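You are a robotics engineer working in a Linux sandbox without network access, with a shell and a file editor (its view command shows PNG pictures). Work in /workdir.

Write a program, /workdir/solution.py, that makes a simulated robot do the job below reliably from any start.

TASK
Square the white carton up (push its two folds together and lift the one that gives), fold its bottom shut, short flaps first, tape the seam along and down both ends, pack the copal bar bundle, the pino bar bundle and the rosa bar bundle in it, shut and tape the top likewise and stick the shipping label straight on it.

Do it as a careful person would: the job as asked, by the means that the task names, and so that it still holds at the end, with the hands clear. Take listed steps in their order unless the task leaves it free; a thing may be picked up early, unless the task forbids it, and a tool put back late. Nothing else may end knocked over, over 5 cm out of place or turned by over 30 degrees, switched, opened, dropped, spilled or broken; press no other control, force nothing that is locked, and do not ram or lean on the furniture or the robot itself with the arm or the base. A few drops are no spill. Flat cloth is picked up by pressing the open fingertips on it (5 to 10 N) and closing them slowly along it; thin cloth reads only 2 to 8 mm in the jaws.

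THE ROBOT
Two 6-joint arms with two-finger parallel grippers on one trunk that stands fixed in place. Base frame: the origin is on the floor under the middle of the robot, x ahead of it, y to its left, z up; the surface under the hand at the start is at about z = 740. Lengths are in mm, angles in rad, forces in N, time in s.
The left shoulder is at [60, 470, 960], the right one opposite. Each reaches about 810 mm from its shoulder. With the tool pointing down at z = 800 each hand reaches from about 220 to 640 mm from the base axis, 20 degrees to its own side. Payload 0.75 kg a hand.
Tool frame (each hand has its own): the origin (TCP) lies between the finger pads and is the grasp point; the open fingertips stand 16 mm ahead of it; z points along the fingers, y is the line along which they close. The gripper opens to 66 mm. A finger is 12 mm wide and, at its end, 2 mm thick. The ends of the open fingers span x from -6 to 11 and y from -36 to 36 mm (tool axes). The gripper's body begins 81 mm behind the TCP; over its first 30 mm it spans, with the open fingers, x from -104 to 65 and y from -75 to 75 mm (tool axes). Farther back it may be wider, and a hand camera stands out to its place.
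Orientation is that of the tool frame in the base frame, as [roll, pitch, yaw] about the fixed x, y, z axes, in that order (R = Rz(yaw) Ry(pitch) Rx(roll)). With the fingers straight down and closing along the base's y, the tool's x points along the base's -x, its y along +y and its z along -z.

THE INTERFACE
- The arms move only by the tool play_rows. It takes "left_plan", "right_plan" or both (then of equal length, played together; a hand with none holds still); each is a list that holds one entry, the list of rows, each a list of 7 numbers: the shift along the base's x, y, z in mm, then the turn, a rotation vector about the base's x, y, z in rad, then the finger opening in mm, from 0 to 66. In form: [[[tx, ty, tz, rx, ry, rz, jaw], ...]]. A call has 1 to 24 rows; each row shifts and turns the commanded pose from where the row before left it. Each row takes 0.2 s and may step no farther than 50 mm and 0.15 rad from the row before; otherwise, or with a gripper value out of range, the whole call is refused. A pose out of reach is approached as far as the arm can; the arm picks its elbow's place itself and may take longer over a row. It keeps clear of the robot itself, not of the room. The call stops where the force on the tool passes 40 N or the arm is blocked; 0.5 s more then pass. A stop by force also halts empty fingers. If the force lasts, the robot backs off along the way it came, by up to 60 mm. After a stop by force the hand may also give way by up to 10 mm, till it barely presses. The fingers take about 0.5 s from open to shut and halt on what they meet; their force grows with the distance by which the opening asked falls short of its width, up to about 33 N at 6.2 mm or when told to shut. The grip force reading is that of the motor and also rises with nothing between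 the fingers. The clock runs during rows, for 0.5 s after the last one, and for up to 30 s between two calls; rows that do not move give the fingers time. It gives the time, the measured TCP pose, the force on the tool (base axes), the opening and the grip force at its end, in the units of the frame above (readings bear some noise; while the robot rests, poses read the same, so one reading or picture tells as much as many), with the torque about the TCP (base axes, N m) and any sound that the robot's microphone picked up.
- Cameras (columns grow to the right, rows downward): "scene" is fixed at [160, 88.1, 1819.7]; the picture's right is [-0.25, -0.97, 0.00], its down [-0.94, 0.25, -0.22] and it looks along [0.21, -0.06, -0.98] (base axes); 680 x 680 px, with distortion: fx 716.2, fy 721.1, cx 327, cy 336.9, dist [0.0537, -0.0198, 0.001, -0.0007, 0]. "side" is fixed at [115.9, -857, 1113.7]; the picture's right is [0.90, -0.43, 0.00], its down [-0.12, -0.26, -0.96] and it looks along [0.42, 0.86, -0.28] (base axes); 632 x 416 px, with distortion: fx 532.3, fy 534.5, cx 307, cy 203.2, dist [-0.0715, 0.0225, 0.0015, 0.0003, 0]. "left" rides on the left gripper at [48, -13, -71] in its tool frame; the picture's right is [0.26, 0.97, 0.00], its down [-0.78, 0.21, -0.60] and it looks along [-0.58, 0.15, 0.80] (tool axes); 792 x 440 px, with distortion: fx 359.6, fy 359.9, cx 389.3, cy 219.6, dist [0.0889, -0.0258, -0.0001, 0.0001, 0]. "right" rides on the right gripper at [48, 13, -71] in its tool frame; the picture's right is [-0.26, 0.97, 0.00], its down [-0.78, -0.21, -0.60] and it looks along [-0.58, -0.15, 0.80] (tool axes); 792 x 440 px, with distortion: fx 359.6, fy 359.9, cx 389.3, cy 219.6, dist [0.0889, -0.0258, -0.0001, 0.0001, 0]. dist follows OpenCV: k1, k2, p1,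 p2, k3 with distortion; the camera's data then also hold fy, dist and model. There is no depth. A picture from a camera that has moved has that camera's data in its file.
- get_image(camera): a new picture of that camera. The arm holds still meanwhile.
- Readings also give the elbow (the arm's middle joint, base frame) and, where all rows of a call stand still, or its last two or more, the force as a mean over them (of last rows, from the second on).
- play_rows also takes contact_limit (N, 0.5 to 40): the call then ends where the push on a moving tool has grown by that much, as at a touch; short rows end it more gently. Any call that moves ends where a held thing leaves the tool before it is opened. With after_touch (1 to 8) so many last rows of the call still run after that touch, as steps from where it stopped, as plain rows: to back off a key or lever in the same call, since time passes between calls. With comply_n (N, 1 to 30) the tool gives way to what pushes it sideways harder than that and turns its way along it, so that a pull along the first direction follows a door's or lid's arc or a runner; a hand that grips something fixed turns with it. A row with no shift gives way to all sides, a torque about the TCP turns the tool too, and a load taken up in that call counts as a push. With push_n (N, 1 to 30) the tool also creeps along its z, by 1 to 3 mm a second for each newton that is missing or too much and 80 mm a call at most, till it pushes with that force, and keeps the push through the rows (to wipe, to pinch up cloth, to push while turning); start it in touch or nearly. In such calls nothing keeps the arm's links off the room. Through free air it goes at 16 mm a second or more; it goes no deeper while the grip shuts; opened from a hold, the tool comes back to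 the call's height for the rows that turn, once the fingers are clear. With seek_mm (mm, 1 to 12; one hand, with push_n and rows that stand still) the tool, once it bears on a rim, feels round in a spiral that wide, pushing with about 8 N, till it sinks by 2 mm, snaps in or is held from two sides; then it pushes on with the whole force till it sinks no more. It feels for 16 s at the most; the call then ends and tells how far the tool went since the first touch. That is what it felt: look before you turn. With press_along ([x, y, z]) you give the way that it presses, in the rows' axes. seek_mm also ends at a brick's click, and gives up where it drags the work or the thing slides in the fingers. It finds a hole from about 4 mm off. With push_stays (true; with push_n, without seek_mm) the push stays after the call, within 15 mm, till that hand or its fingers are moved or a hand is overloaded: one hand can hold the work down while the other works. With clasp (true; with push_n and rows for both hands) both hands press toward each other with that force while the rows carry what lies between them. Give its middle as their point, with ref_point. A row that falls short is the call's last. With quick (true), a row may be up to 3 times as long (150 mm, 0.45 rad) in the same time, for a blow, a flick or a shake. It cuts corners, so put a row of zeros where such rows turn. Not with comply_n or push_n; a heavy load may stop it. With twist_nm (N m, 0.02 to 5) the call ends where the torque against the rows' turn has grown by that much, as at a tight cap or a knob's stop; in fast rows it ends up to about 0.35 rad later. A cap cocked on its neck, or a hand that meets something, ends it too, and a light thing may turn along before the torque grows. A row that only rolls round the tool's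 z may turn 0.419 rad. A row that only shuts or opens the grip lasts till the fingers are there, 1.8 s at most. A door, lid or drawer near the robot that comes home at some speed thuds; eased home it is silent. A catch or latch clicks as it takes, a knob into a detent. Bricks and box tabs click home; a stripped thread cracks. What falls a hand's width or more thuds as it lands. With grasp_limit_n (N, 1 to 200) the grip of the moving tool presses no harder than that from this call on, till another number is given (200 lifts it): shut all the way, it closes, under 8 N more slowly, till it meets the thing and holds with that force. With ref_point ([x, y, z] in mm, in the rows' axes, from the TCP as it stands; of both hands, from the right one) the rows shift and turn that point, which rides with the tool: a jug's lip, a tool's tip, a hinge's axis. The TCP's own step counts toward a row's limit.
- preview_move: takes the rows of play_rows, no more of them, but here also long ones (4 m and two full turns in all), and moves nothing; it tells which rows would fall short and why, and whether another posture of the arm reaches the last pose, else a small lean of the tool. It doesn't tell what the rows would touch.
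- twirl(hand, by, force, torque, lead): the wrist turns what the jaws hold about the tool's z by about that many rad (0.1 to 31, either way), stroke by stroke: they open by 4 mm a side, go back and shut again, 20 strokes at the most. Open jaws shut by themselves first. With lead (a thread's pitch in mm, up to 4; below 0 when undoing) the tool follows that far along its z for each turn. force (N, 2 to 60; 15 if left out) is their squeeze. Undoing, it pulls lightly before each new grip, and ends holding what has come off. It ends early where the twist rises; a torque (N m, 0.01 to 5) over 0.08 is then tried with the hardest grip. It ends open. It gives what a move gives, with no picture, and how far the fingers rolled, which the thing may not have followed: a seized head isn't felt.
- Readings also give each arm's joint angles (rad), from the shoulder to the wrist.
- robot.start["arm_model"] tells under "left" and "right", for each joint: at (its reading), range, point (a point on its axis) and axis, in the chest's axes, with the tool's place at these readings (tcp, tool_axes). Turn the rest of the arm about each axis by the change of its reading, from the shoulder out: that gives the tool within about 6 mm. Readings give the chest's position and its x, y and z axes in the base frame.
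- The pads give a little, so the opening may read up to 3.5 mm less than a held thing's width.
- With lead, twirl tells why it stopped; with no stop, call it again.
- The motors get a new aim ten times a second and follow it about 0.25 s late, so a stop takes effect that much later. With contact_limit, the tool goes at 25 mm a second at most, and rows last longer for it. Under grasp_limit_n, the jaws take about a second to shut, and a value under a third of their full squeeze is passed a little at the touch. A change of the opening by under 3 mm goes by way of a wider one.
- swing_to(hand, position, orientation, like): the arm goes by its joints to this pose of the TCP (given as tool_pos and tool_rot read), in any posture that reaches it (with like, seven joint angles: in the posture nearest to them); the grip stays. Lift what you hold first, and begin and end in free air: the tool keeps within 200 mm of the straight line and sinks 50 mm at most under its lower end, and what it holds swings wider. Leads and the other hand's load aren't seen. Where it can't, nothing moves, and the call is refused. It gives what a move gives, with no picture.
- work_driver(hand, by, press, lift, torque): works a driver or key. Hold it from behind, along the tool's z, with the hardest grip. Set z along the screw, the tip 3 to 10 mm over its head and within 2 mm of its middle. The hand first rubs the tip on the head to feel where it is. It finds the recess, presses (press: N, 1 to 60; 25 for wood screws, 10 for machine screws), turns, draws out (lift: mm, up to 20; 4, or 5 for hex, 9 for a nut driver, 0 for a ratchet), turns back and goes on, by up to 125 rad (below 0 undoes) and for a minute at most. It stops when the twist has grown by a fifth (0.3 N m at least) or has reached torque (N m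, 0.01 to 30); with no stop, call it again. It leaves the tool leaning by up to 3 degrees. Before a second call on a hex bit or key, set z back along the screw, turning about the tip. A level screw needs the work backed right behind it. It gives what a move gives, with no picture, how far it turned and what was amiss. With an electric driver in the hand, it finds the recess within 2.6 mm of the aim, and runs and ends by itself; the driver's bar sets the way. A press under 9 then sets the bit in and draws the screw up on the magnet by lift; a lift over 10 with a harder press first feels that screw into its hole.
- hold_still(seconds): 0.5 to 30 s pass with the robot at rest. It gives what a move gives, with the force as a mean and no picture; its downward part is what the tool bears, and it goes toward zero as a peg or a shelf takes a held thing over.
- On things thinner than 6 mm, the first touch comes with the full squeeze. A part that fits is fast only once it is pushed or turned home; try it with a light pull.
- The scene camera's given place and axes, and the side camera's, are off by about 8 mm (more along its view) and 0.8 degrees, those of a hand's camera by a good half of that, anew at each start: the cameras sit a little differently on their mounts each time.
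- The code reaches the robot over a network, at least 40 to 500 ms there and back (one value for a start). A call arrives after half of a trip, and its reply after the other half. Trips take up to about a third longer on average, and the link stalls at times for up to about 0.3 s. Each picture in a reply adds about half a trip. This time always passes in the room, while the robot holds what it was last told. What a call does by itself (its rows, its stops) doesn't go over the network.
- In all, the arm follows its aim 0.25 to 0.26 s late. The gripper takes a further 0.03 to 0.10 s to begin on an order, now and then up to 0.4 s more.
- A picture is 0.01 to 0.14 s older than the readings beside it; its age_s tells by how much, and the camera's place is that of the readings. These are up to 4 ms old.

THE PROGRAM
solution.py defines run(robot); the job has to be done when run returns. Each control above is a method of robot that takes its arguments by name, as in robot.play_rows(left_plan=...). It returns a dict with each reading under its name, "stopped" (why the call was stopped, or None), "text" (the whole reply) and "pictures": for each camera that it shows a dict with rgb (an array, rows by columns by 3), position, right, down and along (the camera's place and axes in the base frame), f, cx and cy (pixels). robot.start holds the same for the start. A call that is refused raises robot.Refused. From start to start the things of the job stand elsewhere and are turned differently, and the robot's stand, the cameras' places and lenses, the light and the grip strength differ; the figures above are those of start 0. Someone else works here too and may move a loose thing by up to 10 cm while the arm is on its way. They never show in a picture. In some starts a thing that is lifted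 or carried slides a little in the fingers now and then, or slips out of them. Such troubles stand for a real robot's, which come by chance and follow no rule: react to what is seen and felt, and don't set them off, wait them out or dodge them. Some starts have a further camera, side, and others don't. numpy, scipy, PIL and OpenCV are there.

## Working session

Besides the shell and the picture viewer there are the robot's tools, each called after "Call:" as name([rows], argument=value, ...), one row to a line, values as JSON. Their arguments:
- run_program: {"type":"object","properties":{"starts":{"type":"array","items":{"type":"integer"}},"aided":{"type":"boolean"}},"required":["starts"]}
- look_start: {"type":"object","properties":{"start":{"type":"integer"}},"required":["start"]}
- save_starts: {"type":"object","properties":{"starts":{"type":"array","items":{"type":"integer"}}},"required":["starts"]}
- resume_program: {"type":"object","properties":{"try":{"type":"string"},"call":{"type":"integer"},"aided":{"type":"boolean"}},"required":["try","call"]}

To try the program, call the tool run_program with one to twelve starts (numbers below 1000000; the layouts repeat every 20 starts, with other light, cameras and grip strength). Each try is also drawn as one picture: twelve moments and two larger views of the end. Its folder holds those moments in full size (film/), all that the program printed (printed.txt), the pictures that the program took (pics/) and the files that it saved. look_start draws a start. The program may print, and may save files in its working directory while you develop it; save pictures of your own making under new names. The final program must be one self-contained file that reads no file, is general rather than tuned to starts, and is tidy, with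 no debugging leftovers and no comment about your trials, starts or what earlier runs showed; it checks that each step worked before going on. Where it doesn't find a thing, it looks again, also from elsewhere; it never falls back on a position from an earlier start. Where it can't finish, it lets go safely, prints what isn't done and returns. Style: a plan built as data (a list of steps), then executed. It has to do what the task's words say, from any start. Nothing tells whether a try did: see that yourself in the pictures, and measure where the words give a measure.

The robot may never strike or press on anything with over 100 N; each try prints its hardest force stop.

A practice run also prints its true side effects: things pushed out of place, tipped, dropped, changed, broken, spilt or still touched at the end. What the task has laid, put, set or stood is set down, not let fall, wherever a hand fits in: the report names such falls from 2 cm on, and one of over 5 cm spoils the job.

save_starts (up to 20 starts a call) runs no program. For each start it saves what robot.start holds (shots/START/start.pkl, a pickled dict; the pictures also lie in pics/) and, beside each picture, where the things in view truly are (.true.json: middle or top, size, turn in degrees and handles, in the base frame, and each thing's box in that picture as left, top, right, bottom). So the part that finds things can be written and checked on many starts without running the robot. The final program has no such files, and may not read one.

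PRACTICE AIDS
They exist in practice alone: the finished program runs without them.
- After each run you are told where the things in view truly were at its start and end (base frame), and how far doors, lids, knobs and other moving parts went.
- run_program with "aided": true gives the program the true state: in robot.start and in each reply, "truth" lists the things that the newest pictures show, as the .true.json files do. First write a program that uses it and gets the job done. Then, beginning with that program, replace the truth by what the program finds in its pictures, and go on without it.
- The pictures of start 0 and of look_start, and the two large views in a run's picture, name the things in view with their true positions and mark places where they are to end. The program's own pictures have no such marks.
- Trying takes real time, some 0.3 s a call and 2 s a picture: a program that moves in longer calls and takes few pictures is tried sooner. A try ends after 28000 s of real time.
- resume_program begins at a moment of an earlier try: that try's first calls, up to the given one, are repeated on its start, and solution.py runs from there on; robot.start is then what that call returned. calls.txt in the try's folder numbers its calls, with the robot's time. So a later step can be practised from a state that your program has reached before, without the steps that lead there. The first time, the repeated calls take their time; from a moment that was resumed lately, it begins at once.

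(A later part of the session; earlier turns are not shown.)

```bash
cd /workdir/dev; cat src/30_rig*; cat src/40_things*
```

```text
# ---------------------------------------------------------------- the robot

NO_PUSH = np.zeros(3)
CALL_ROWS = 24


class Way:
    """A waypoint of one hand: the TCP at p, or the fingertips at tip, or a shift by.

    Turn and jaw stay as they are if left out; the push ends unless it is given again.
    The hand goes there in a straight line, or with hop by any route through free air.
    leaves is a thing that the hand acts on, as it is meant to be by then.
    """

    def __init__(self, p=None, R=None, jaw=None, tip=None, by=None, push=NO_PUSH,
                 rows=1, speed=150, hop=False, leaves=None):
        self.p, self.R, self.jaw, self.tip, self.by, self.push = p, R, jaw, tip, by, push
        self.rows, self.speed, self.hop, self.leaves = rows, speed, hop, leaves

    def after(self, p, R, jaw, push=NO_PUSH):
        R = R if self.R is None else self.R
        if self.p is not None:
            p = self.p
        if self.tip is not None:
            p = self.tip - TIP * R[:, 2]
        if self.by is not None:
            p = p + self.by
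        return p, R, jaw if self.jaw is None else self.jaw, push if self.push is None else self.push


def stay(rows=1, jaw=None, leaves=None):
    return Way(jaw=jaw, push=None, rows=rows, speed=np.inf, leaves=leaves)


class Rig:
    """The robot, moved and read in true coordinates, and what it knows of the bench."""

    def __init__(self, robot):
        self.robot = robot
        self.left, self.right = self.arms = Arm("left", 1), Arm("right", -1)
        self.fixed_cameras = [c for c in ("scene", "side") if c in robot.start["pictures"]]
        self.camera_errors, self.whites = {}, {}
        self.origin = np.zeros(3)   # where the origin of the robot's readings lies
        self.album = []             # the views taken for the calibration
        self.things = {}            # by name, as they should be by now
        self.last_seen = {}
        self.heard = ""
        self.bare = None            # which cells of BENCH_GRID were bare bench at first
        self.take(robot.start)
        self.rest_here()

    @property
    def carton(self):
        return self.things["carton"]

    @property
    def bench_front(self):
        return BENCH_GRID[np.argmax(self.bare.sum(1) > 60), 0, 0]

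    def is_bare(self, points):
        cells = np.rint((points - BENCH_GRID[0, 0]) / CELL).astype(int)[:, :2]
        return self.bare[tuple(np.clip(cells, 0, vec(self.bare.shape) - 1).astype(int).T)].mean() > 0.95

    def other(self, arm):
        return self.right if arm is self.left else self.left

    def note(self, thing):
        self.things[thing.name] = thing
        return thing

    def supposing(self, thing):
        return changed(self, things={**self.things, thing.name: thing})

    def blocks(self, *but):
        """All that stands on the bench, but for the named things."""
        return [block for name, thing in self.things.items() if name not in but for block in thing.blocks()]

    def shift_origin(self, shift):
        self.origin = self.origin + shift
        for arm in self.arms:
            arm.shoulder = arm.shoulder + shift
            arm.aim, arm.goal = ((p + shift, R) for p, R in (arm.aim, arm.goal))

    def take(self, reply):
        self.heard += str(reply.get("heard", ""))
        for arm in self.arms:
            R = Rotation.from_euler("xyz", reply[arm.name + "_tool_rot"]).as_matrix()
            arm.read = arm.ik(self.origin + reply[arm.name + "_tool_pos"], R)
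            arm.width = reply[arm.name + "_gripper_width"]
            arm.force = vec(reply[arm.name + "_wrist_force"])

    def rest_here(self):
        self.unsure = {arm.name for arm in self.arms}
        for arm in self.arms:
            arm.aim, arm.goal, arm.push = arm.fk(arm.read), arm.pose, NO_PUSH

    def call(self, control, **arguments):
        try:
            reply = getattr(self.robot, control)(**arguments)
        except self.robot.Refused as refusal:
            self.rest_here()
            raise Trouble(f"a move was refused ({refusal})") from refusal
        self.take(reply)
        if reply.get("stopped") or any("out of reach" in key for key in reply):
            self.rest_here()
            raise Trouble(f"a move was cut short ({reply['stopped'] or 'out of reach'})")

    def look(self, camera):
        picture = self.robot.get_image(camera=camera)["pictures"][camera]
        view = View(camera, picture, self.arms, self.origin).correct(self.camera_errors.get(camera, np.zeros(6)))
        return view.develop(self.whites[camera]) if self.whites else view

    def glance(self, *arms):
        """New pictures from the fixed cameras and from these hands."""
        self.call("hold_still", seconds=0.5)
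        return [self.look(camera) for camera in (*self.fixed_cameras, *(arm.name for arm in arms))]

    def swing(self, arm, p, R):
        """Go to a pose by an absolute command, which also makes the aim known."""
        arm.aim = arm.aim_for(p, R, NO_PUSH)
        self.call("swing_to", hand=arm.name, position=(arm.aim[0] - self.origin).tolist(),
                  orientation=Rotation.from_matrix(arm.aim[1]).as_euler("xyz").tolist(),
                  like=np.insert(arm.ik(*arm.aim), 2, 0).tolist())
        self.unsure.discard(arm.name)

    def play(self, paths, **options):
        """Follow {arm: [(p, R, jaw, push), ...]}, one entry a row."""
        for arm, path in paths.items():
            if min(arm.slack(*station[:2]) for station in path) < min(-4, arm.slack(*arm.goal) - 1):
                raise Trouble(f"the {arm.name} hand cannot reach there")
        rows = []
        for stations in zip(*paths.values()):
            steps = []
            for arm, (p, R, jaw, push) in zip(paths, stations):
                old, arm.aim, arm.jaw = arm.aim, arm.aim_for(p, R, push), jaw
                steps.append(np.r_[arm.aim[0] - old[0], rotvec(arm.aim[1] @ old[1].T), jaw])
            steps = vec(steps)
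            parts = int(max(norm(steps[:, :3]).max() / 49, norm(steps[:, 3:6]).max() / 0.148)) + 1
            steps[:, :6] /= parts
            rows += [steps] * parts
        for first in range(0, len(rows), CALL_ROWS):
            plans = {arm.name + "_plan": [vec(rows[first:first + CALL_ROWS])[:, k].tolist()]
                     for k, arm in enumerate(paths)}
            self.call("play_rows", **plans, **options)

    def follow(self, legs, **options):
        """Move through [{arm: Way}, ...] in straight lines."""
        paths = {arm: [(*arm.goal, arm.jaw, arm.push)] for arm in legs[0]}
        for leg in legs:
            ends = [(paths[arm][-1], way.after(*paths[arm][-1])) for arm, way in leg.items()]
            count = max(max(way.rows, int(np.ceil(stride(a, b) / (0.2 * way.speed) - 1e-6)))
                        for way, (a, b) in zip(leg.values(), ends))
            for path, (a, b) in zip(paths.values(), ends):
                path += [(a[0] + t * (b[0] - a[0]), spin(t * rotvec(b[1] @ a[1].T)) @ a[1],
                          b[2], a[3] + t * (b[3] - a[3])) for t in fractions(count)]
        self.play({arm: path[1:] for arm, path in paths.items()}, **options)

    def travel(self, leg):
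        """Move to {arm: Way} through free air, by the plainest route that keeps clear."""
        routes, cargo = {}, {}
        for arm, way in leg.items():
            p, R, jaw, _ = way.after(*arm.goal, arm.jaw)
            routes[arm] = detours(arm, p, R, jaw, 250 if way.leaves else 500)
            if way.leaves:
                cargo[arm] = (way.leaves.points(30) - p) @ R
        blocks = self.blocks(*(way.leaves.name for way in leg.values() if way.leaves))

        def timed(waiting, *picks):
            moves = {arm: routes[arm][pick] for arm, pick in zip(routes, picks)}
            if waiting:
                moves[waiting] = [stay()] * len(moves[self.other(waiting)]) + moves[waiting]
            return moves

        def margin(option, _):
            moves = timed(*option)
            return passage({arm: [stay()] + moves.get(arm, []) for arm in self.arms}, blocks, cargo)

        orders = (None, *leg) if len(leg) > 1 else (None,)
        options = mixes(orders, *(range(len(route)) for route in routes.values()))
        self.go(timed(*choose("move the hands", margin, options)))
        for arm in leg:
            if arm.name in self.unsure or norm(arm.pose[0] - arm.goal[0]) > 9:
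                self.swing(arm, *arm.goal)

    def go(self, *phases, **options):
        """Move through phases of the form {arm: [Way, ...]}, the hands in step."""
        for phase in phases:
            legs = [dict(zip(phase, ways)) for ways in itertools.zip_longest(*phase.values(), fillvalue=stay())]
            for hops, some in itertools.groupby(legs, lambda leg: any(way.hop for way in leg.values())):
                some = list(some)
                if hops:
                    for leg in some:
                        self.travel({arm: way for arm, way in leg.items() if way.hop})
                else:
                    self.follow(some, **options)
                self.things.update({way.leaves.name: way.leaves for leg in some for way in leg.values() if way.leaves})

    def park(self, *arms):
        arms = [arm for arm in arms if norm(arm.goal[0] - parked(arm)[0]) > 20]
        self.go({arm: [Way(*parked(arm), hop=True)] for arm in arms})

    def trim(self, arm, height):
        """Bring the fingertips as near to a height as the joints' friction lets them come."""
        for _ in range(4):
            if abs(height - arm.tip[2]) > 0.7:
                self.go({arm: [Way(by=0.7 * (height - arm.tip[2]) * Z)]})

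    def feel_down(self, *arms):
        """Lower the hands bit by bit till they rest on the bench; give their tips' heights over it."""
        free = {arm: arm.force[2] for arm in arms}
        for _ in range(7):
            self.go({arm: [Way(by=-1.5 * Z)] for arm in free})
            free = {arm: min(force, arm.force[2]) for arm, force in free.items() if arm.force[2] < force + 4.5}
        return {arm: np.clip(arm.tip[2] - TABLE, -4, 3) for arm in arms}


# ---------------------------------------------------------------- the things

PALE = "card wrap pino rosa"
STEEL = PALE + " copal slate blue"


@functools.lru_cache(64)
def grid_of(parts, step):
    return np.concatenate([part.points(step) for part in parts])


class Thing:
    """Something made of parts. Marks are level patches of colour by which it is first spotted."""

    parts = marks = ()
    yaws = range(-180, 180, 5)
    spread = 10, 10, 1.5, 0, 0, 4   # how far it may be shifted and turned from where it is expected
    height = 0                      # of its origin, as it lies on the bench at first

    def __init__(self, name, p=None, R=np.eye(3)):
        self.name, self.p, self.R = name, Z * (TABLE + self.height) if p is None else p, R

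    def blocks(self):
        return [part.moved(self.p, self.R) for part in self.parts]

    def firm_blocks(self):
        return self.blocks()

    def guises(self):
        """The ways in which it may lie, wherever that is."""
        return [self]

    def points(self, step=20):
        return self.p + grid_of(self.parts, step) @ self.R.T

    @property
    def yaw(self):
        return yaw_of(self.R[:, 0])

    @property
    def foot(self):
        return vec(*self.p[:2], TABLE)

    @property
    def place(self):
        return vec(*self.foot[:2], self.yaw)

    def placed(self, x, y, yaw):
        return changed(self, p=vec(x, y, TABLE + self.height), R=level(yaw))

    def shifted(self, shift):
        return changed(self, p=self.p + shift)

    def sliding(self, place, bend=1):
        """Its states on a way to a place; with a bend over 1 it goes along x first, under 1 along y."""
        return [self.placed(*(self.place + (place - self.place) * t ** vec(1 / bend, bend, 1))) for t in fractions(8)]

    def nudged(self, x, axes):
        return changed(self, p=self.p + axes @ x[:3], R=spin(axes @ np.radians(x[3:6])) @ self.R)

    def grip(self, tip, R):
        """A place of the fingertips and a turn of the tool, in the thing's own axes."""
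        return (tip - self.p) @ self.R, self.R.T @ R

    def gripped(self, grip, off=NO_PUSH, **way):
        """The way at which a hand has that grip on it, or is off it by a shift."""
        return Way(tip=self.p + self.R @ grip[0] + off, R=self.R @ grip[1], **way)

    def brought(self, grip, **way):
        """The way at which a hand with that grip has brought it here."""
        return self.gripped(grip, leaves=self, **way)

    def held(self, tip, tool, grip):
        """The thing, where it is in that grip with the fingertips there and the tool turned so."""
        R = tool @ grip[1].T
        return changed(self, p=tip - R @ grip[0], R=R)


class Bundle(Thing):
    yaws = range(-90, 90, 4)
    parts = Block((0, 0, 12.5), (86.5, 17, 12), PALE + " copal"),

    @property
    def marks(self):
        return Block((0, 0, 20), (83, 13, 0), PALE + " copal"), Block((0, 0, 20), (20, 13, 0), self.name)


class Label(Thing):
    """Its x points from the edge that overhangs the feeder to the far edge."""

    parts = Block((0, 0, 0), (45, 30, 0.1), "card"),


class Feeder(Thing):
    outlet = vec(-38, 0, 75)
    parts = Block((4.5, 0, 37), (54, 59, 37), "slate black"), Label.parts[0].moved(outlet, np.eye(3))
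    marks = (Block((30, 0, 75), (24, 55, 0), "slate"), Block((-20, 46, 75), (25, 10, 0), "slate"),
             Block((-20, -46, 75), (25, 10, 0), "slate"), Block(outlet, (41, 26, 0), "card"))

    @property
    def label(self):
        return Label("label", self.p + self.R @ self.outlet, self.R)


class Leaflet(Thing):
    yaws = range(-40, 41, 3)
    parts = Block((-21, 0, 132.5), (1, 210, 151), "card", turn(Y, 30)),
    marks = (Block((-80, 0, 0), (15, 205, 0), PALE),
             Block((-80, 228, 0), (16, 12, 0), "bench"), Block((-80, -228, 0), (16, 12, 0), "bench"))


class Gun(Thing):
    """The tape gun. Its x runs along the handle to the head, its z along the roll's axle."""

    height = 27
    home = None                                  # its place at first
    hold = vec(44, 0, -16), leaning(X, 51, Z)    # the grip in which it hangs
    firmness = 1.0                               # how hard it is pressed on, against the usual
    side = 1                                     # -1 if it has fallen on the wrong side
    roller = vec(235, -34, 0)
    parts = (Block((5, 0, 0), (63, 10.5, 16), "red"), Drum((130, 26.5, 0), (53, 53, 26), "tape"),
             Drum((130, 26.5, 28), (37, 37, 2), "red"), Drum(roller, (12, 12, 27), "black slate tape"),
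             Block((200, 6.5, 0), (52, 0.3, 24), "tape", level(-62.7)),
             Block((112, 9, -27), (57, 30, 0.7), STEEL))

    @property
    def marks(self):
        if self.side < 0:
            return (Block((-3, 0, 38), (50, 9, 0), "red"), Block((115, -9, 55), (40, 18, 0), STEEL),
                    Block((130, -64, 53), (25, 8, 0), "red tape"))
        return (Block((5, 0, 40), (58, 9, 0), "red"), Drum((130, 26.5, 53), (33, 33, 0), "red"),
                Drum((130, 26.5, 53), (50, 50, 0), "red tape"))

    @property
    def nose(self):
        return self.p + self.R @ self.roller

    @property
    def homed(self):
        return changed(self, side=1).placed(*self.home)

    @property
    def astray(self):
        return norm(self.points(1000) - self.homed.points(1000)).mean() > 30

    def guises(self):
        return [changed(self, side=side) for side in (1, -1)]

    def placed(self, x, y, yaw):
        gun = super().placed(x, y, yaw)
        return gun if self.side > 0 else changed(gun, p=gun.p - 5 * Z, R=gun.R @ turn(Y, -4) @ turn(X, 180))


CARD = 3.6
LENGTH, WIDTH, FLAP = 210.0, 130.0, 65.0                  # inner sizes
END, SIDE = LENGTH / 2 + CARD / 2, WIDTH / 2 + CARD / 2   # from the middle to the middle of a wall
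LONG_CREASE, SHORT_CREASE = 48.0, 44.0                    # from the middle to the flaps' creases
BOTTOM, TOP = 0, 1
LONG, SHORT = slice(0, 4, 2), slice(1, 4, 2)


@functools.lru_cache(64)
def carton_parts(opened, folds):
    """The four walls, the four bottom flaps and the four top flaps."""
    reach = WIDTH * vec(cos(opened), 0, sin(opened))
    left, right = vec(-LENGTH, 0, -WIDTH) / 2, vec(LENGTH, 0, -WIDTH) / 2
    corners = left, right, right + reach, left + reach, left
    walls, flaps = [], ([], [])
    for i, (a, b) in enumerate(zip(corners, corners[1:])):
        half, along = norm(b - a) / 2, unit(b - a)
        inward, crease = vec(-along[2], 0, along[0]), (LONG_CREASE, SHORT_CREASE)[i % 2]
        middle = (a + b - inward * CARD) / 2
        walls.append(Block(middle, (half, crease, CARD / 2), PALE, vec(along, Y, inward).T))
        for end, out in enumerate((-Y, Y)):
            c, s = cos(folds[4 * end + i]), sin(folds[4 * end + i])
            axes = vec(along, out * c + inward * s, inward * c - out * s)
            flaps[end].append(Block(middle + out * crease + axes[1] * FLAP / 2,
                                    (half - 3, FLAP / 2, CARD / 2), PALE, axes.T))
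    return *walls, *flaps[BOTTOM], *flaps[TOP]


class Carton(Thing):
    """Its x runs along it, y from bottom to top, z from the front wall to the back wall."""

    yaws = range(-150, -9, 3)
    height = WIDTH / 2 + CARD   # its origin is the middle that it has when square
    opened = 2.0                # angle between the front wall and the end walls
    flaps = np.zeros((2, 4))    # folded inward, by end and wall

    @property
    def parts(self):
        return carton_parts(self.opened, tuple(self.flaps.flat))

    def firm_blocks(self):
        return self.folded(LONG, -150).blocks()

    @property
    def marks(self):
        if self.opened < 45:
            return Block((WIDTH / 2, 0, 10), (165, 108, 0), "card"),
        return Block((0, 0, 45), (END, SIDE if self.stands else 110, 0), PALE + " tape"),

    @property
    def spread(self):
        if self.stands:
            return 10, 10, 1.5, 1, 1, 4, 2, *[1.5 if self.folds.min() > 80 else 6, 1.5] * 2
        return 10, 10, 1, 0, 0, 4, 1 + self.opened / 20

    @property
    def flat(self):
        return self.opened < 7

    @property
    def stands(self):
        return abs(self.R[2, 1]) > 0.7

    @property
    def upper(self):
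        return TOP if self.R[2, 1] > 0 else BOTTOM

    @property
    def folds(self):
        return self.flaps[self.upper]

    @property
    def rim(self):
        """Height of the upper long creases over the bench."""
        return 2 * LONG_CREASE + (CARD / 2 if self.upper == TOP else FLAP)

    @property
    def yaw(self):
        """Heading of the long axis, toward the robot's right."""
        return wrap(super().yaw + 70, 180) - 70

    @property
    def foot(self):
        middle = self.p + self.stands * self.R[:, 0] * WIDTH / 2 * cos(self.opened)
        return vec(*middle[:2], TABLE)

    @property
    def axes(self):
        """The foot, the long axis and the level axis across it, which points away from the robot."""
        return self.foot, heading(self.yaw), heading(self.yaw + 90)

    def wall(self, outward):
        """The number of the wall that faces that way."""
        return int(np.argmax(vec(-Z, X, Z, -X) @ (outward @ self.R)))

    def fold(self, outward):
        """How far the upper flap of that wall is folded in."""
        return self.folds[self.wall(outward)]

    def on_flap(self, outward, angle, radius):
        """A point on the upper flap of that wall, were it folded so far, and the normal of its outer face."""
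        wall = self.blocks()[self.wall(outward)]
        hinge = vec(*wall.p[:2], TABLE + self.rim - LONG_CREASE + wall.half[1])
        outward = heading(yaw_of(-wall.R[:, 2]))
        return hinge + radius * (Z * cos(angle) - outward * sin(angle)), outward * cos(angle) + Z * sin(angle)

    def placed(self, x, y, yaw):
        R = level(yaw - self.yaw)
        return changed(self, p=vec(x, y, TABLE) + R @ (self.p - self.foot), R=R @ self.R)

    def rolled(self, x, y, swivel, roll, lift=0):
        """Rolled about its long axis and turned about the upright, with its lowest edge lift over the bench."""
        carton = changed(self, p=vec(x, y, 0), R=level(swivel) @ turn(self.axes[1], roll) @ self.R)
        return carton.shifted(Z * (TABLE + lift - carton.points(1000)[:, 2].min()))

    def folded(self, which, angle):
        flaps = self.flaps.copy()
        flaps[self.upper, which] = angle
        return changed(self, flaps=flaps)

    def nudged(self, x, axes):
        carton = self.folded(slice(4), self.folds + x[7:11])
        return changed(Thing.nudged(carton, x, axes), opened=self.opened + x[6])
```

```bash
cd /workdir/dev; cat src/45_sight* src/50_start*; cat e75.py; cat mk.py
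```

```text
# ---------------------------------------------------------------- seeing

CELL = 4.0
BENCH_GRID = np.stack(np.meshgrid(np.arange(100, 900, CELL), np.arange(-820, 560, CELL), TABLE,
                                  indexing="ij"), -1)[:, :, 0]


def white_of(views):
    """The colour in which a camera shows white card; if that is overexposed, the bench tells it."""
    points = BENCH_GRID[50:160:2, 90:280:2]
    pixels = 1.0 + np.concatenate([v.rgb[tuple(v.pixels(points[v.shows(points)]).astype(int))] for v in views])
    brownest = np.argsort(pixels[:, 0] / pixels[:, 2])[int(0.65 * len(pixels)):int(0.9 * len(pixels))]
    white = np.median(pixels[brownest], 0) / (0.57, 0.46, 0.363)
    card = pixels[norm(pixels / white - 1) < 0.2]
    return np.median(card, 0) if len(card) > 200 and white.max() < 245 else white


def evidence(views, points, paints, screens=()):
    """From 1 where all the views show the points in those colours to -1 where they show others."""
    votes, weights = 0, 0.02
    for view in views:
        weight = view.shows(points, screens) * unit(view.p - points)[..., 2] ** 2
        votes = votes + weight * (2 * view.painted(points, paints) - 1)
        weights = weights + weight
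    return votes / weights


def sightings(thing, views, others, within=2000):
    """Yield the thing, placed where its marks and a rim of bare bench fit the views best, then next best."""
    marks = thing.marks
    cells = int(max(norm(mark.p[:2]) + norm(mark.half) for mark in marks) / CELL) + 6
    near = np.abs(BENCH_GRID - thing.foot) < within + cells * CELL
    grid = BENCH_GRID[near[:, 0, 0]][:, near[0, :, 1]]
    taken = np.any([block.distance(grid) < 12 for block in others], 0)
    maps = [np.where(taken, -float(paints != "bench"), evidence(views, grid + Z * height, paints, others))
            for height, paints in [(mark.p[2], mark.paints) for mark in marks] + [(0, "bench")]]
    patch = np.stack(np.mgrid[-cells:cells + 1, -cells:cells + 1, :1], -1)[:, :, 0] * CELL
    scores = []
    for yaw in thing.yaws:
        gaps = [mark.distance(patch @ level(yaw) + Z * mark.p[2]) for mark in marks]
        shapes = [gap < 1 for gap in gaps] + [np.abs(np.min(gaps, 0) - 14) < 6]
        *inside, rim = (cv2.filter2D(m, -1, shape / shape.sum(), borderType=cv2.BORDER_CONSTANT)
                        for m, shape in zip(maps, shapes))
        scores.append(np.mean(inside, 0) + np.min(inside, 0) + rim)
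    scores = vec(scores)
    for _ in range(4):
        k, i, j = np.unravel_index(scores.argmax(), scores.shape)
        yield thing.placed(*grid[i, j, :2], thing.yaws[k])
        alike = np.abs(wrap(vec(thing.yaws) - thing.yaws[k], 360)) < 50
        scores[alike[:, None, None] & (norm(grid - grid[i, j]) < 60)] = -np.inf


def outline_profiles(parts, view, others, reach):
    """Look across the parts' outline, wherever the view shows it, for edges within reach.

    Gives for each point its part, its place in that part, the direction across the outline,
    the offsets that were looked at, how much like an edge each is, and the size of a pixel.
    """
    rows = vec([[i, *row] for i, part in enumerate(parts) for row in part.outline((view.p - part.p) @ part.R)])
    index, local = rows[:, 0].astype(int), rows[:, 1:4]
    points = on_parts(parts, index, local)
    out = unit(np.cross(on_parts(parts, index, local + rows[:, 4:]) - points, points - view.p))
    out *= np.sign(((points - on_parts(parts, index, 0 * local)) * out).sum(1))[:, None]
    depth, rays = norm(points - view.p), unit(points + 2.5 * out - view.p)
    seen = view.shows(points, others)
    for i, part in enumerate(parts):
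        alike = vec([15 if other.paints == part.paints else -8 for other in parts])
        seen &= (index == i) | (part.depth(view.p, rays) > depth + alike[index])
    index, local, points, out, pixel = (a[seen] for a in (index, local, points, out, depth / view.K[0, 0]))
    step = np.maximum(0.8 * pixel, reach / 22)
    offsets = np.outer(step, np.arange(-24, 25))
    line = points[:, None] + offsets[..., None] * out[:, None]
    colour, own = view.colours(line), view.painted(line, "")
    for paints in {part.paints for part in parts}:
        some = np.isin(index, [i for i, part in enumerate(parts) if part.paints == paints])
        own[some] = view.painted(line[some], paints)
    change = norm(colour[:, 4:-2] - colour[:, 2:-4]) + 1e-6
    peak = (change / ndimage.maximum_filter1d(change, 7, axis=1)) ** 6
    edge = peak * change**2 / (change**2 + 0.08**2) * own[:, :-6] * np.where(own[:, 6:], 0.4, 1)
    return index, local, out, offsets[:, 3:-3], edge, pixel


def on_parts(parts, index, local):
    p, R = vec([part.p for part in parts]), vec([part.R for part in parts])
    return p[index] + np.einsum("nij,nj->ni", R[index], local)


def outline_edges(thing, views, others, reach):
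    parts = thing.blocks()
    return [np.concatenate(column) for column in zip(*(outline_profiles(parts, v, others, reach) for v in views))]


def confirmed(thing, views, others, slack=1.5):
    """For each point of the thing's outline in each view, whether there is an edge."""
    *_, offsets, edge, pixel = outline_edges(thing, views, others, 0)
    return (edge * (np.abs(offsets) < slack + pixel[:, None])).max(1) > 0.2


def support(thing, views, others):
    """The share of the thing's outline along which the views show an edge."""
    edges = confirmed(thing, views, others)
    return edges.sum() / (len(edges) + 8)


def likeliest(things, views, others):
    """The one of the things whose outline explains the most edges and misses the fewest."""
    return max(things, key=lambda thing: (confirmed(thing, views, others, 3) - 0.5).sum())


def fit(thing, views, others, spread, axes=np.eye(3), reaches=(24, 12, 6, 4)):
    """The thing, nudged till its outline lies on the edges in the views.

    spread tells how far its shift (3), turn (3) and shape (5) may be off.
    """
    spread = np.pad(vec(spread), (0, 11 - len(spread)))
    freedoms = np.diag(spread)[spread > 0]
    x = np.zeros(len(freedoms))
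    for reach in reaches:
        index, local, out, offsets, edge, pixel = outline_edges(thing.nudged(x @ freedoms, axes), views, others, reach)
        here, *moved = (on_parts(thing.nudged(y @ freedoms, axes).blocks(), index, local)
                        for y in (x, *(x + 0.01 * np.eye(len(x)))))
        J = np.stack([((points - here) * out).sum(1) / 0.01 for points in moved], 1)
        dx = 0 * x
        for blur in reach * np.geomspace(0.6, 0.25, 8):
            variance = blur**2 + 0.5 * pixel**2
            odds = edge * np.exp(-(offsets - (J @ dx)[:, None]) ** 2 / (2 * variance[:, None])) + 1e-9
            weight = 0.3 * odds.sum(1) / (odds.sum(1) + 0.6) / variance
            found = (odds * offsets).sum(1) / odds.sum(1)
            dx = np.linalg.solve(J.T @ (J * weight[:, None]) + np.eye(len(x)), J.T @ (weight * found) - x)
        x += dx
    return thing.nudged(x @ freedoms, axes)


FLAP_ANGLES = np.arange(-70, 96, 1.5)


def flutes(carton, wall, views, others):
    """How clearly the views show the striped cut edge of an upper flap, for each angle that it may have."""
    parts = carton.blocks()
    flap = parts.pop(4 + 4 * carton.upper + wall)
    middles = vec([carton.on_flap(-parts[wall].R[:, 2], angle, FLAP)[0] for angle in FLAP_ANGLES])
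    points, total = middles[:, None] + np.outer(spaced(flap.half[0] - 3, 1), flap.R[:, 0]), 0
    for view in views:
        shade = np.log(view.colours(points)[..., 0])
        before, here, after = shade[:, :-8], shade[:, 4:-4], shade[:, 8:]   # the flutes are 8 mm apart
        stripes = np.abs(here - (before + after) / 2) - np.abs(after - before)
        total += np.sqrt(np.maximum((stripes * view.shows(points[:, 4:-4], others + parts)).mean(1), 0))
    return ndimage.gaussian_filter1d(total, 0.7)


def reshaped(carton, views, others):
    """The carton, fitted with its upper flaps or, if it lies, its walls at the angles that are seen."""
    if carton.stands:
        for wall in 0, 2, 1, 3:
            clearness = flutes(carton, wall, views, others)
            if clearness.max() > 0.2:
                carton = carton.folded(wall, FLAP_ANGLES[clearness.argmax()])
        return fit(carton, views, others, carton.spread)
    share = support(carton, views, others)
    if share > 0.75:
        return carton
    other = likeliest([changed(carton, opened=angle) for angle in range(2, 105, 3)], views, others)
    other = fit(other, views, others, other.spread)
    return other if support(other, views, others) > share + 0.08 else carton


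def recognise(guesses, views, others, doubted=0):
    """The first guess that fits the views, fitted; the first few are doubted, unless they fit very well."""
    found, most = None, 0.52
    for count, guess in enumerate(guesses):
        thing = fit(guess, views, others, guess.spread)
        if isinstance(thing, Carton) and (count == 0 or support(thing, views, others) > 0.3):
            thing = reshaped(thing, views, others)
        share = support(thing, views, others)
        if share > most:
            found, most = thing, share + 0.03
        if found and (share > 0.8 or count >= doubted):
            break
    return found


@Motion("look at the bench", (210, 270, 150, 340, 430, 550, 60, -100), (1070, 1020), (0, -40, 40, -90))
def viewing(rig, arm, target, swivel, distance, height, roll):
    p = vec(*(target - level(swivel * arm.side) @ arm.toward(target) * distance)[:2], height)
    yield {arm: [Way(p, gaze(arm, p, target, roll), 66, hop=True)]}


def gaze(arm, p, target, roll):
    """The tool rotation at p that shows the target in the hand's camera, beside the fingers."""
    R = frame(target - p, -Z) @ turn(Z, roll * arm.side)
    return R @ frame(vec(-0.35, 0.09 * arm.side, 0.93), X).T


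def overview(rig, target, swivel=0, free=None):
    """Pictures of a place from the fixed cameras and from the free hands, which go to see it."""
    arms = free or rig.arms
    rig.go({arm: viewing.plan(rig, arm, target, swivel)[0][arm] for arm in arms})
    return rig.glance(*arms)


def locate(rig, name, views=None, free=None):
    """Find the named thing in these views, or else in new ones from here and there; give the views."""
    def looks():
        if views:
            yield views, 120
        gathered = []
        for shift, swivel, within in (0, 0, 160), (-120, -30, 2000), (80, 25, 2000):
            gathered += overview(rig, thing.foot + vec(shift, 0, min(thing.p[2] - TABLE, 115)), swivel, free)
            yield gathered, within

    thing, others = rig.things[name], rig.blocks(name)
    for some, within in looks():
        for state in dict.fromkeys((thing, rig.last_seen.get(name, thing))):
            searches = [sightings(guise, some, others, within) for guise in state.guises()]
            guesses = itertools.chain([state], itertools.chain.from_iterable(zip(*searches)))
            found = recognise(guesses, some, others, len(searches))
            if found:
                rig.last_seen[name] = rig.note(found)
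                return some
    raise Trouble(f"the {name} is not to be seen")


def grip_on(rig, arm, name, grip, spread, watching, slides=(0,)):
    """How the hand truly holds the named thing, which it should have in that grip; None if that is not seen."""
    views, others = rig.glance(*watching), rig.blocks(name)
    thing = rig.things[name].held(arm.tip, arm.pose[1], grip)
    fits = [fit(thing.shifted(thing.R[:, 0] * slide), views, others, spread, thing.R) for slide in slides]
    thing = likeliest(fits, views, others)
    return thing.grip(arm.tip, arm.pose[1]) if support(thing, views, others) > 0.33 else None



# ---------------------------------------------------------------- steps: getting ready

BUNDLES = "copal", "pino", "rosa"
BENCH_MIDDLE = vec(560, -110, 780)
LOOKOUTS = ((460, 160, 1080, 30), (260, 320, 1000, -10), (260, 140, 1100, -170),
            (340, 240, 1020, -100), (450, 300, 950, -120), (280, 480, 960, -40))


def check(good, complaint):
    if not good:
        raise Trouble(complaint)


def approach(rig, name, motion, *arguments, free=None):
    """Go to where a motion begins and look at the named thing again; give the motion's other phases."""
    for _ in range(4):
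        before, variant = rig.things[name], motion.variant(rig, *arguments)
        first = next(motion.phases(rig, *arguments, *variant))
        rig.go(first)
        locate(rig, name, rig.glance(*first), free)
        if norm(rig.things[name].points(1000) - before.points(1000)).max() < 18:
            first, *rest = motion.phases(rig, *arguments, *variant)
            rig.go({arm: [changed(route[-1], hop=False)] for arm, route in first.items()})
            return rest
    raise Trouble(f"the {name} does not stay in its place")


def calibrate(rig):
    """Look at the bench from several postures and find the errors of joints and cameras."""
    rig.album = []
    for arm in rig.arms:
        rig.swing(arm, vec(380, 200 * arm.side - 40, 1060), DOWN)
    for x, y, z, roll in LOOKOUTS:
        places = {arm: vec(x, y * arm.side - 40, z) for arm in rig.arms}
        rig.travel({arm: Way(p, gaze(arm, p, BENCH_MIDDLE, roll), 66) for arm, p in places.items()})
        rig.call("hold_still", seconds=0.5)
        rig.album += [rig.look(arm.name) for arm in rig.arms]
    rig.park(*rig.arms)
    rig.album += rig.glance()
    goals = [arm.ik(*arm.goal) - arm.offsets for arm in rig.arms]
    rig.camera_errors, miss = fit_errors(rig.album, rig.arms)
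    for arm, q in zip(rig.arms, goals):
        arm.goal = arm.fk(q + arm.offsets)
    check(miss < 0.002, "the pictures do not agree")


def align(rig, view):
    """Correct a fixed camera's error by the outlines of the things."""
    scenery = changed(Thing("scenery", view.p), parts=[block.moved(-view.p, np.eye(3)) for block in rig.blocks()])
    seen = fit(scenery, [view], [], (8, 8, 8, 0.8, 0.8, 0.8))
    rig.camera_errors[view.name] -= np.r_[seen.p - view.p, rotvec(seen.R)]


def survey(rig):
    """Find the things on the bench, and the bench's height and extent."""
    views = rig.album + [rig.look(arm.name) for arm in rig.arms]
    rig.whites = {name: white_of([v for v in views if v.name == name]) for name in rig.camera_errors}
    views = [view.develop(rig.whites[view.name]) for view in views if view.name != "side"]
    rig.things, heights = {}, []
    for thing in Gun("gun"), Feeder("feeder"), Carton("carton"), Leaflet("leaflet"), *map(Bundle, BUNDLES):
        others, doubted = rig.blocks(), 0 if thing.name in BUNDLES else 3   # the bundles have one outline
        found = recognise(sightings(thing, views, others), views, others, doubted)
        for y in -150, 150, -400:
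            if not found:
                views += overview(rig, vec(480, y, TABLE))
                found = recognise(sightings(thing, views, others), views, others, doubted)
        check(found or thing.name == "leaflet", f"the {thing.name} is not to be seen")
        if found:
            heights.append(fit(rig.note(found), views, others, (3, 3, 6), reaches=(8, 4)).p[2] - thing.p[2])
    shift = -Z * np.median(heights)
    rig.shift_origin(shift)
    for view in views:
        view.p = view.p + shift
    for name, thing in rig.things.items():
        thing = changed(thing, p=thing.foot + Z * thing.height)
        rig.note(fit(thing, views, rig.blocks(name), (3, 3, 0, 0, 0, 1), reaches=(6, 4)))
    if "side" in rig.fixed_cameras:   # it has too few features in common with the other cameras
        align(rig, rig.look("side"))
    rig.things["gun"].home = rig.things["gun"].place
    rig.bare = evidence(views, BENCH_GRID, "bench", rig.blocks()) > 0


_call=DevRig.call; LEFT=[None]
def call(s,control,**a):
    if LEFT[0] is not None and s.right.carried[0] and 'right_plan' in a:
        rows=a['right_plan'][0]; k=LEFT[0]; LEFT[0]-=len(rows)
        if LEFT[0]<0:
            LEFT[0]=None; rows=rows[:k]+[r[:6]+[30] for r in rows[k:k+2]]+[[0]*6+[30]]*3+[[0]*7]*3
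            _call(s,control,right_plan=[rows]); s.rest_here(); s.say('dropped'); raise Trouble('dropped')
    _call(s,control,**a)
DevRig.call=call
def drop(g):
    rng=np.random.default_rng(int(time.time()*1000)%100000); LEFT[0]=int(rng.uniform(8,88)); log('  drop at row',LEFT[0])
    c=changed(g.carton,opened=90).rolled(0,0,180,-90).placed(*TAPING.usual)
    if rng.random()<0.5: c=c.rolled(0,0,0,180).placed(345,-175,-50); c.p[2]=790; c=c.folded(slice(4),90)
    try:
        take_gun(g); ph=list(taping.phases(g.supposing(c),0,-60,48)); g.go(ph[0],ph[1]); LEFT[0]=0; g.go({g.right:[stay(2)]})
    except Trouble as e:
        if 'dropped' not in str(e): raise
    let_go(g)
def back(g):
    try: return_gun(g)
    finally: t=g.robot.truth['red tape gun']; log('  GUN',t['handles'],t['yaw'],t['tilt'],t['centre'])
PLAN[2:]=[s for i in range(5) for s in(Step(f'drop{i}',drop),Step(f'back{i}',back))]
recover=lambda g:attempt(g,'clear',let_go)
#!/usr/bin/env python3
# mk.py [final] [help] [tries=N] [stop=I] [RUN_start:stepindex ...] [extra.py] -> solution.py and dev/lib.py
import sys,glob,py_compile,os,time,re
os.chdir('/workdir/dev'); a=sys.argv[1:]; R=[]; tail=''
src=''.join(open(f).read() for f in sorted(glob.glob('src/*.py')))
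for x in a:
    if ':' in x:
        r,i=x.split(':'); r=r.replace('_','_start') if 'start' not in r else r; d=(glob.glob(f'/workdir/runs/{r}')or glob.glob(f'/workdir/runs/{r}*'))[0]; n=int(i[1:]) if i[0]=='#' else int(re.search(rf'^={i} \S+ #(\d+)',open(d+'/out.txt').read(),re.M)[1]); assert re.search(rf'^=\d+ \S+ #{n} ',open(d+'/out.txt').read(),re.M),'no such mark'; R.append((os.path.basename(d),n)); print('resume',*R[-1])
    if x.startswith('tries='): tail+=f'TRIES={x[6:]}\n'
    if x.startswith('stop='): tail+=f'del PLAN[{x[5:]}:]\n'
    if x.startswith('split='): tail+='SPLIT[%s]=%s\n'%tuple(x[6:].split(','))
    if x.endswith('.py'): tail+=open(x).read()
lib=src+f'RESUME={R!r}; HELP={"help" in a}\n'+open('harness.py').read()
open('lib.py','w').write(lib); py_compile.compile('lib.py',doraise=True)
if a: open('../solution.py','w').write(src if 'final' in a else lib+tail)
print(time.strftime('%d %H:%M'))
```

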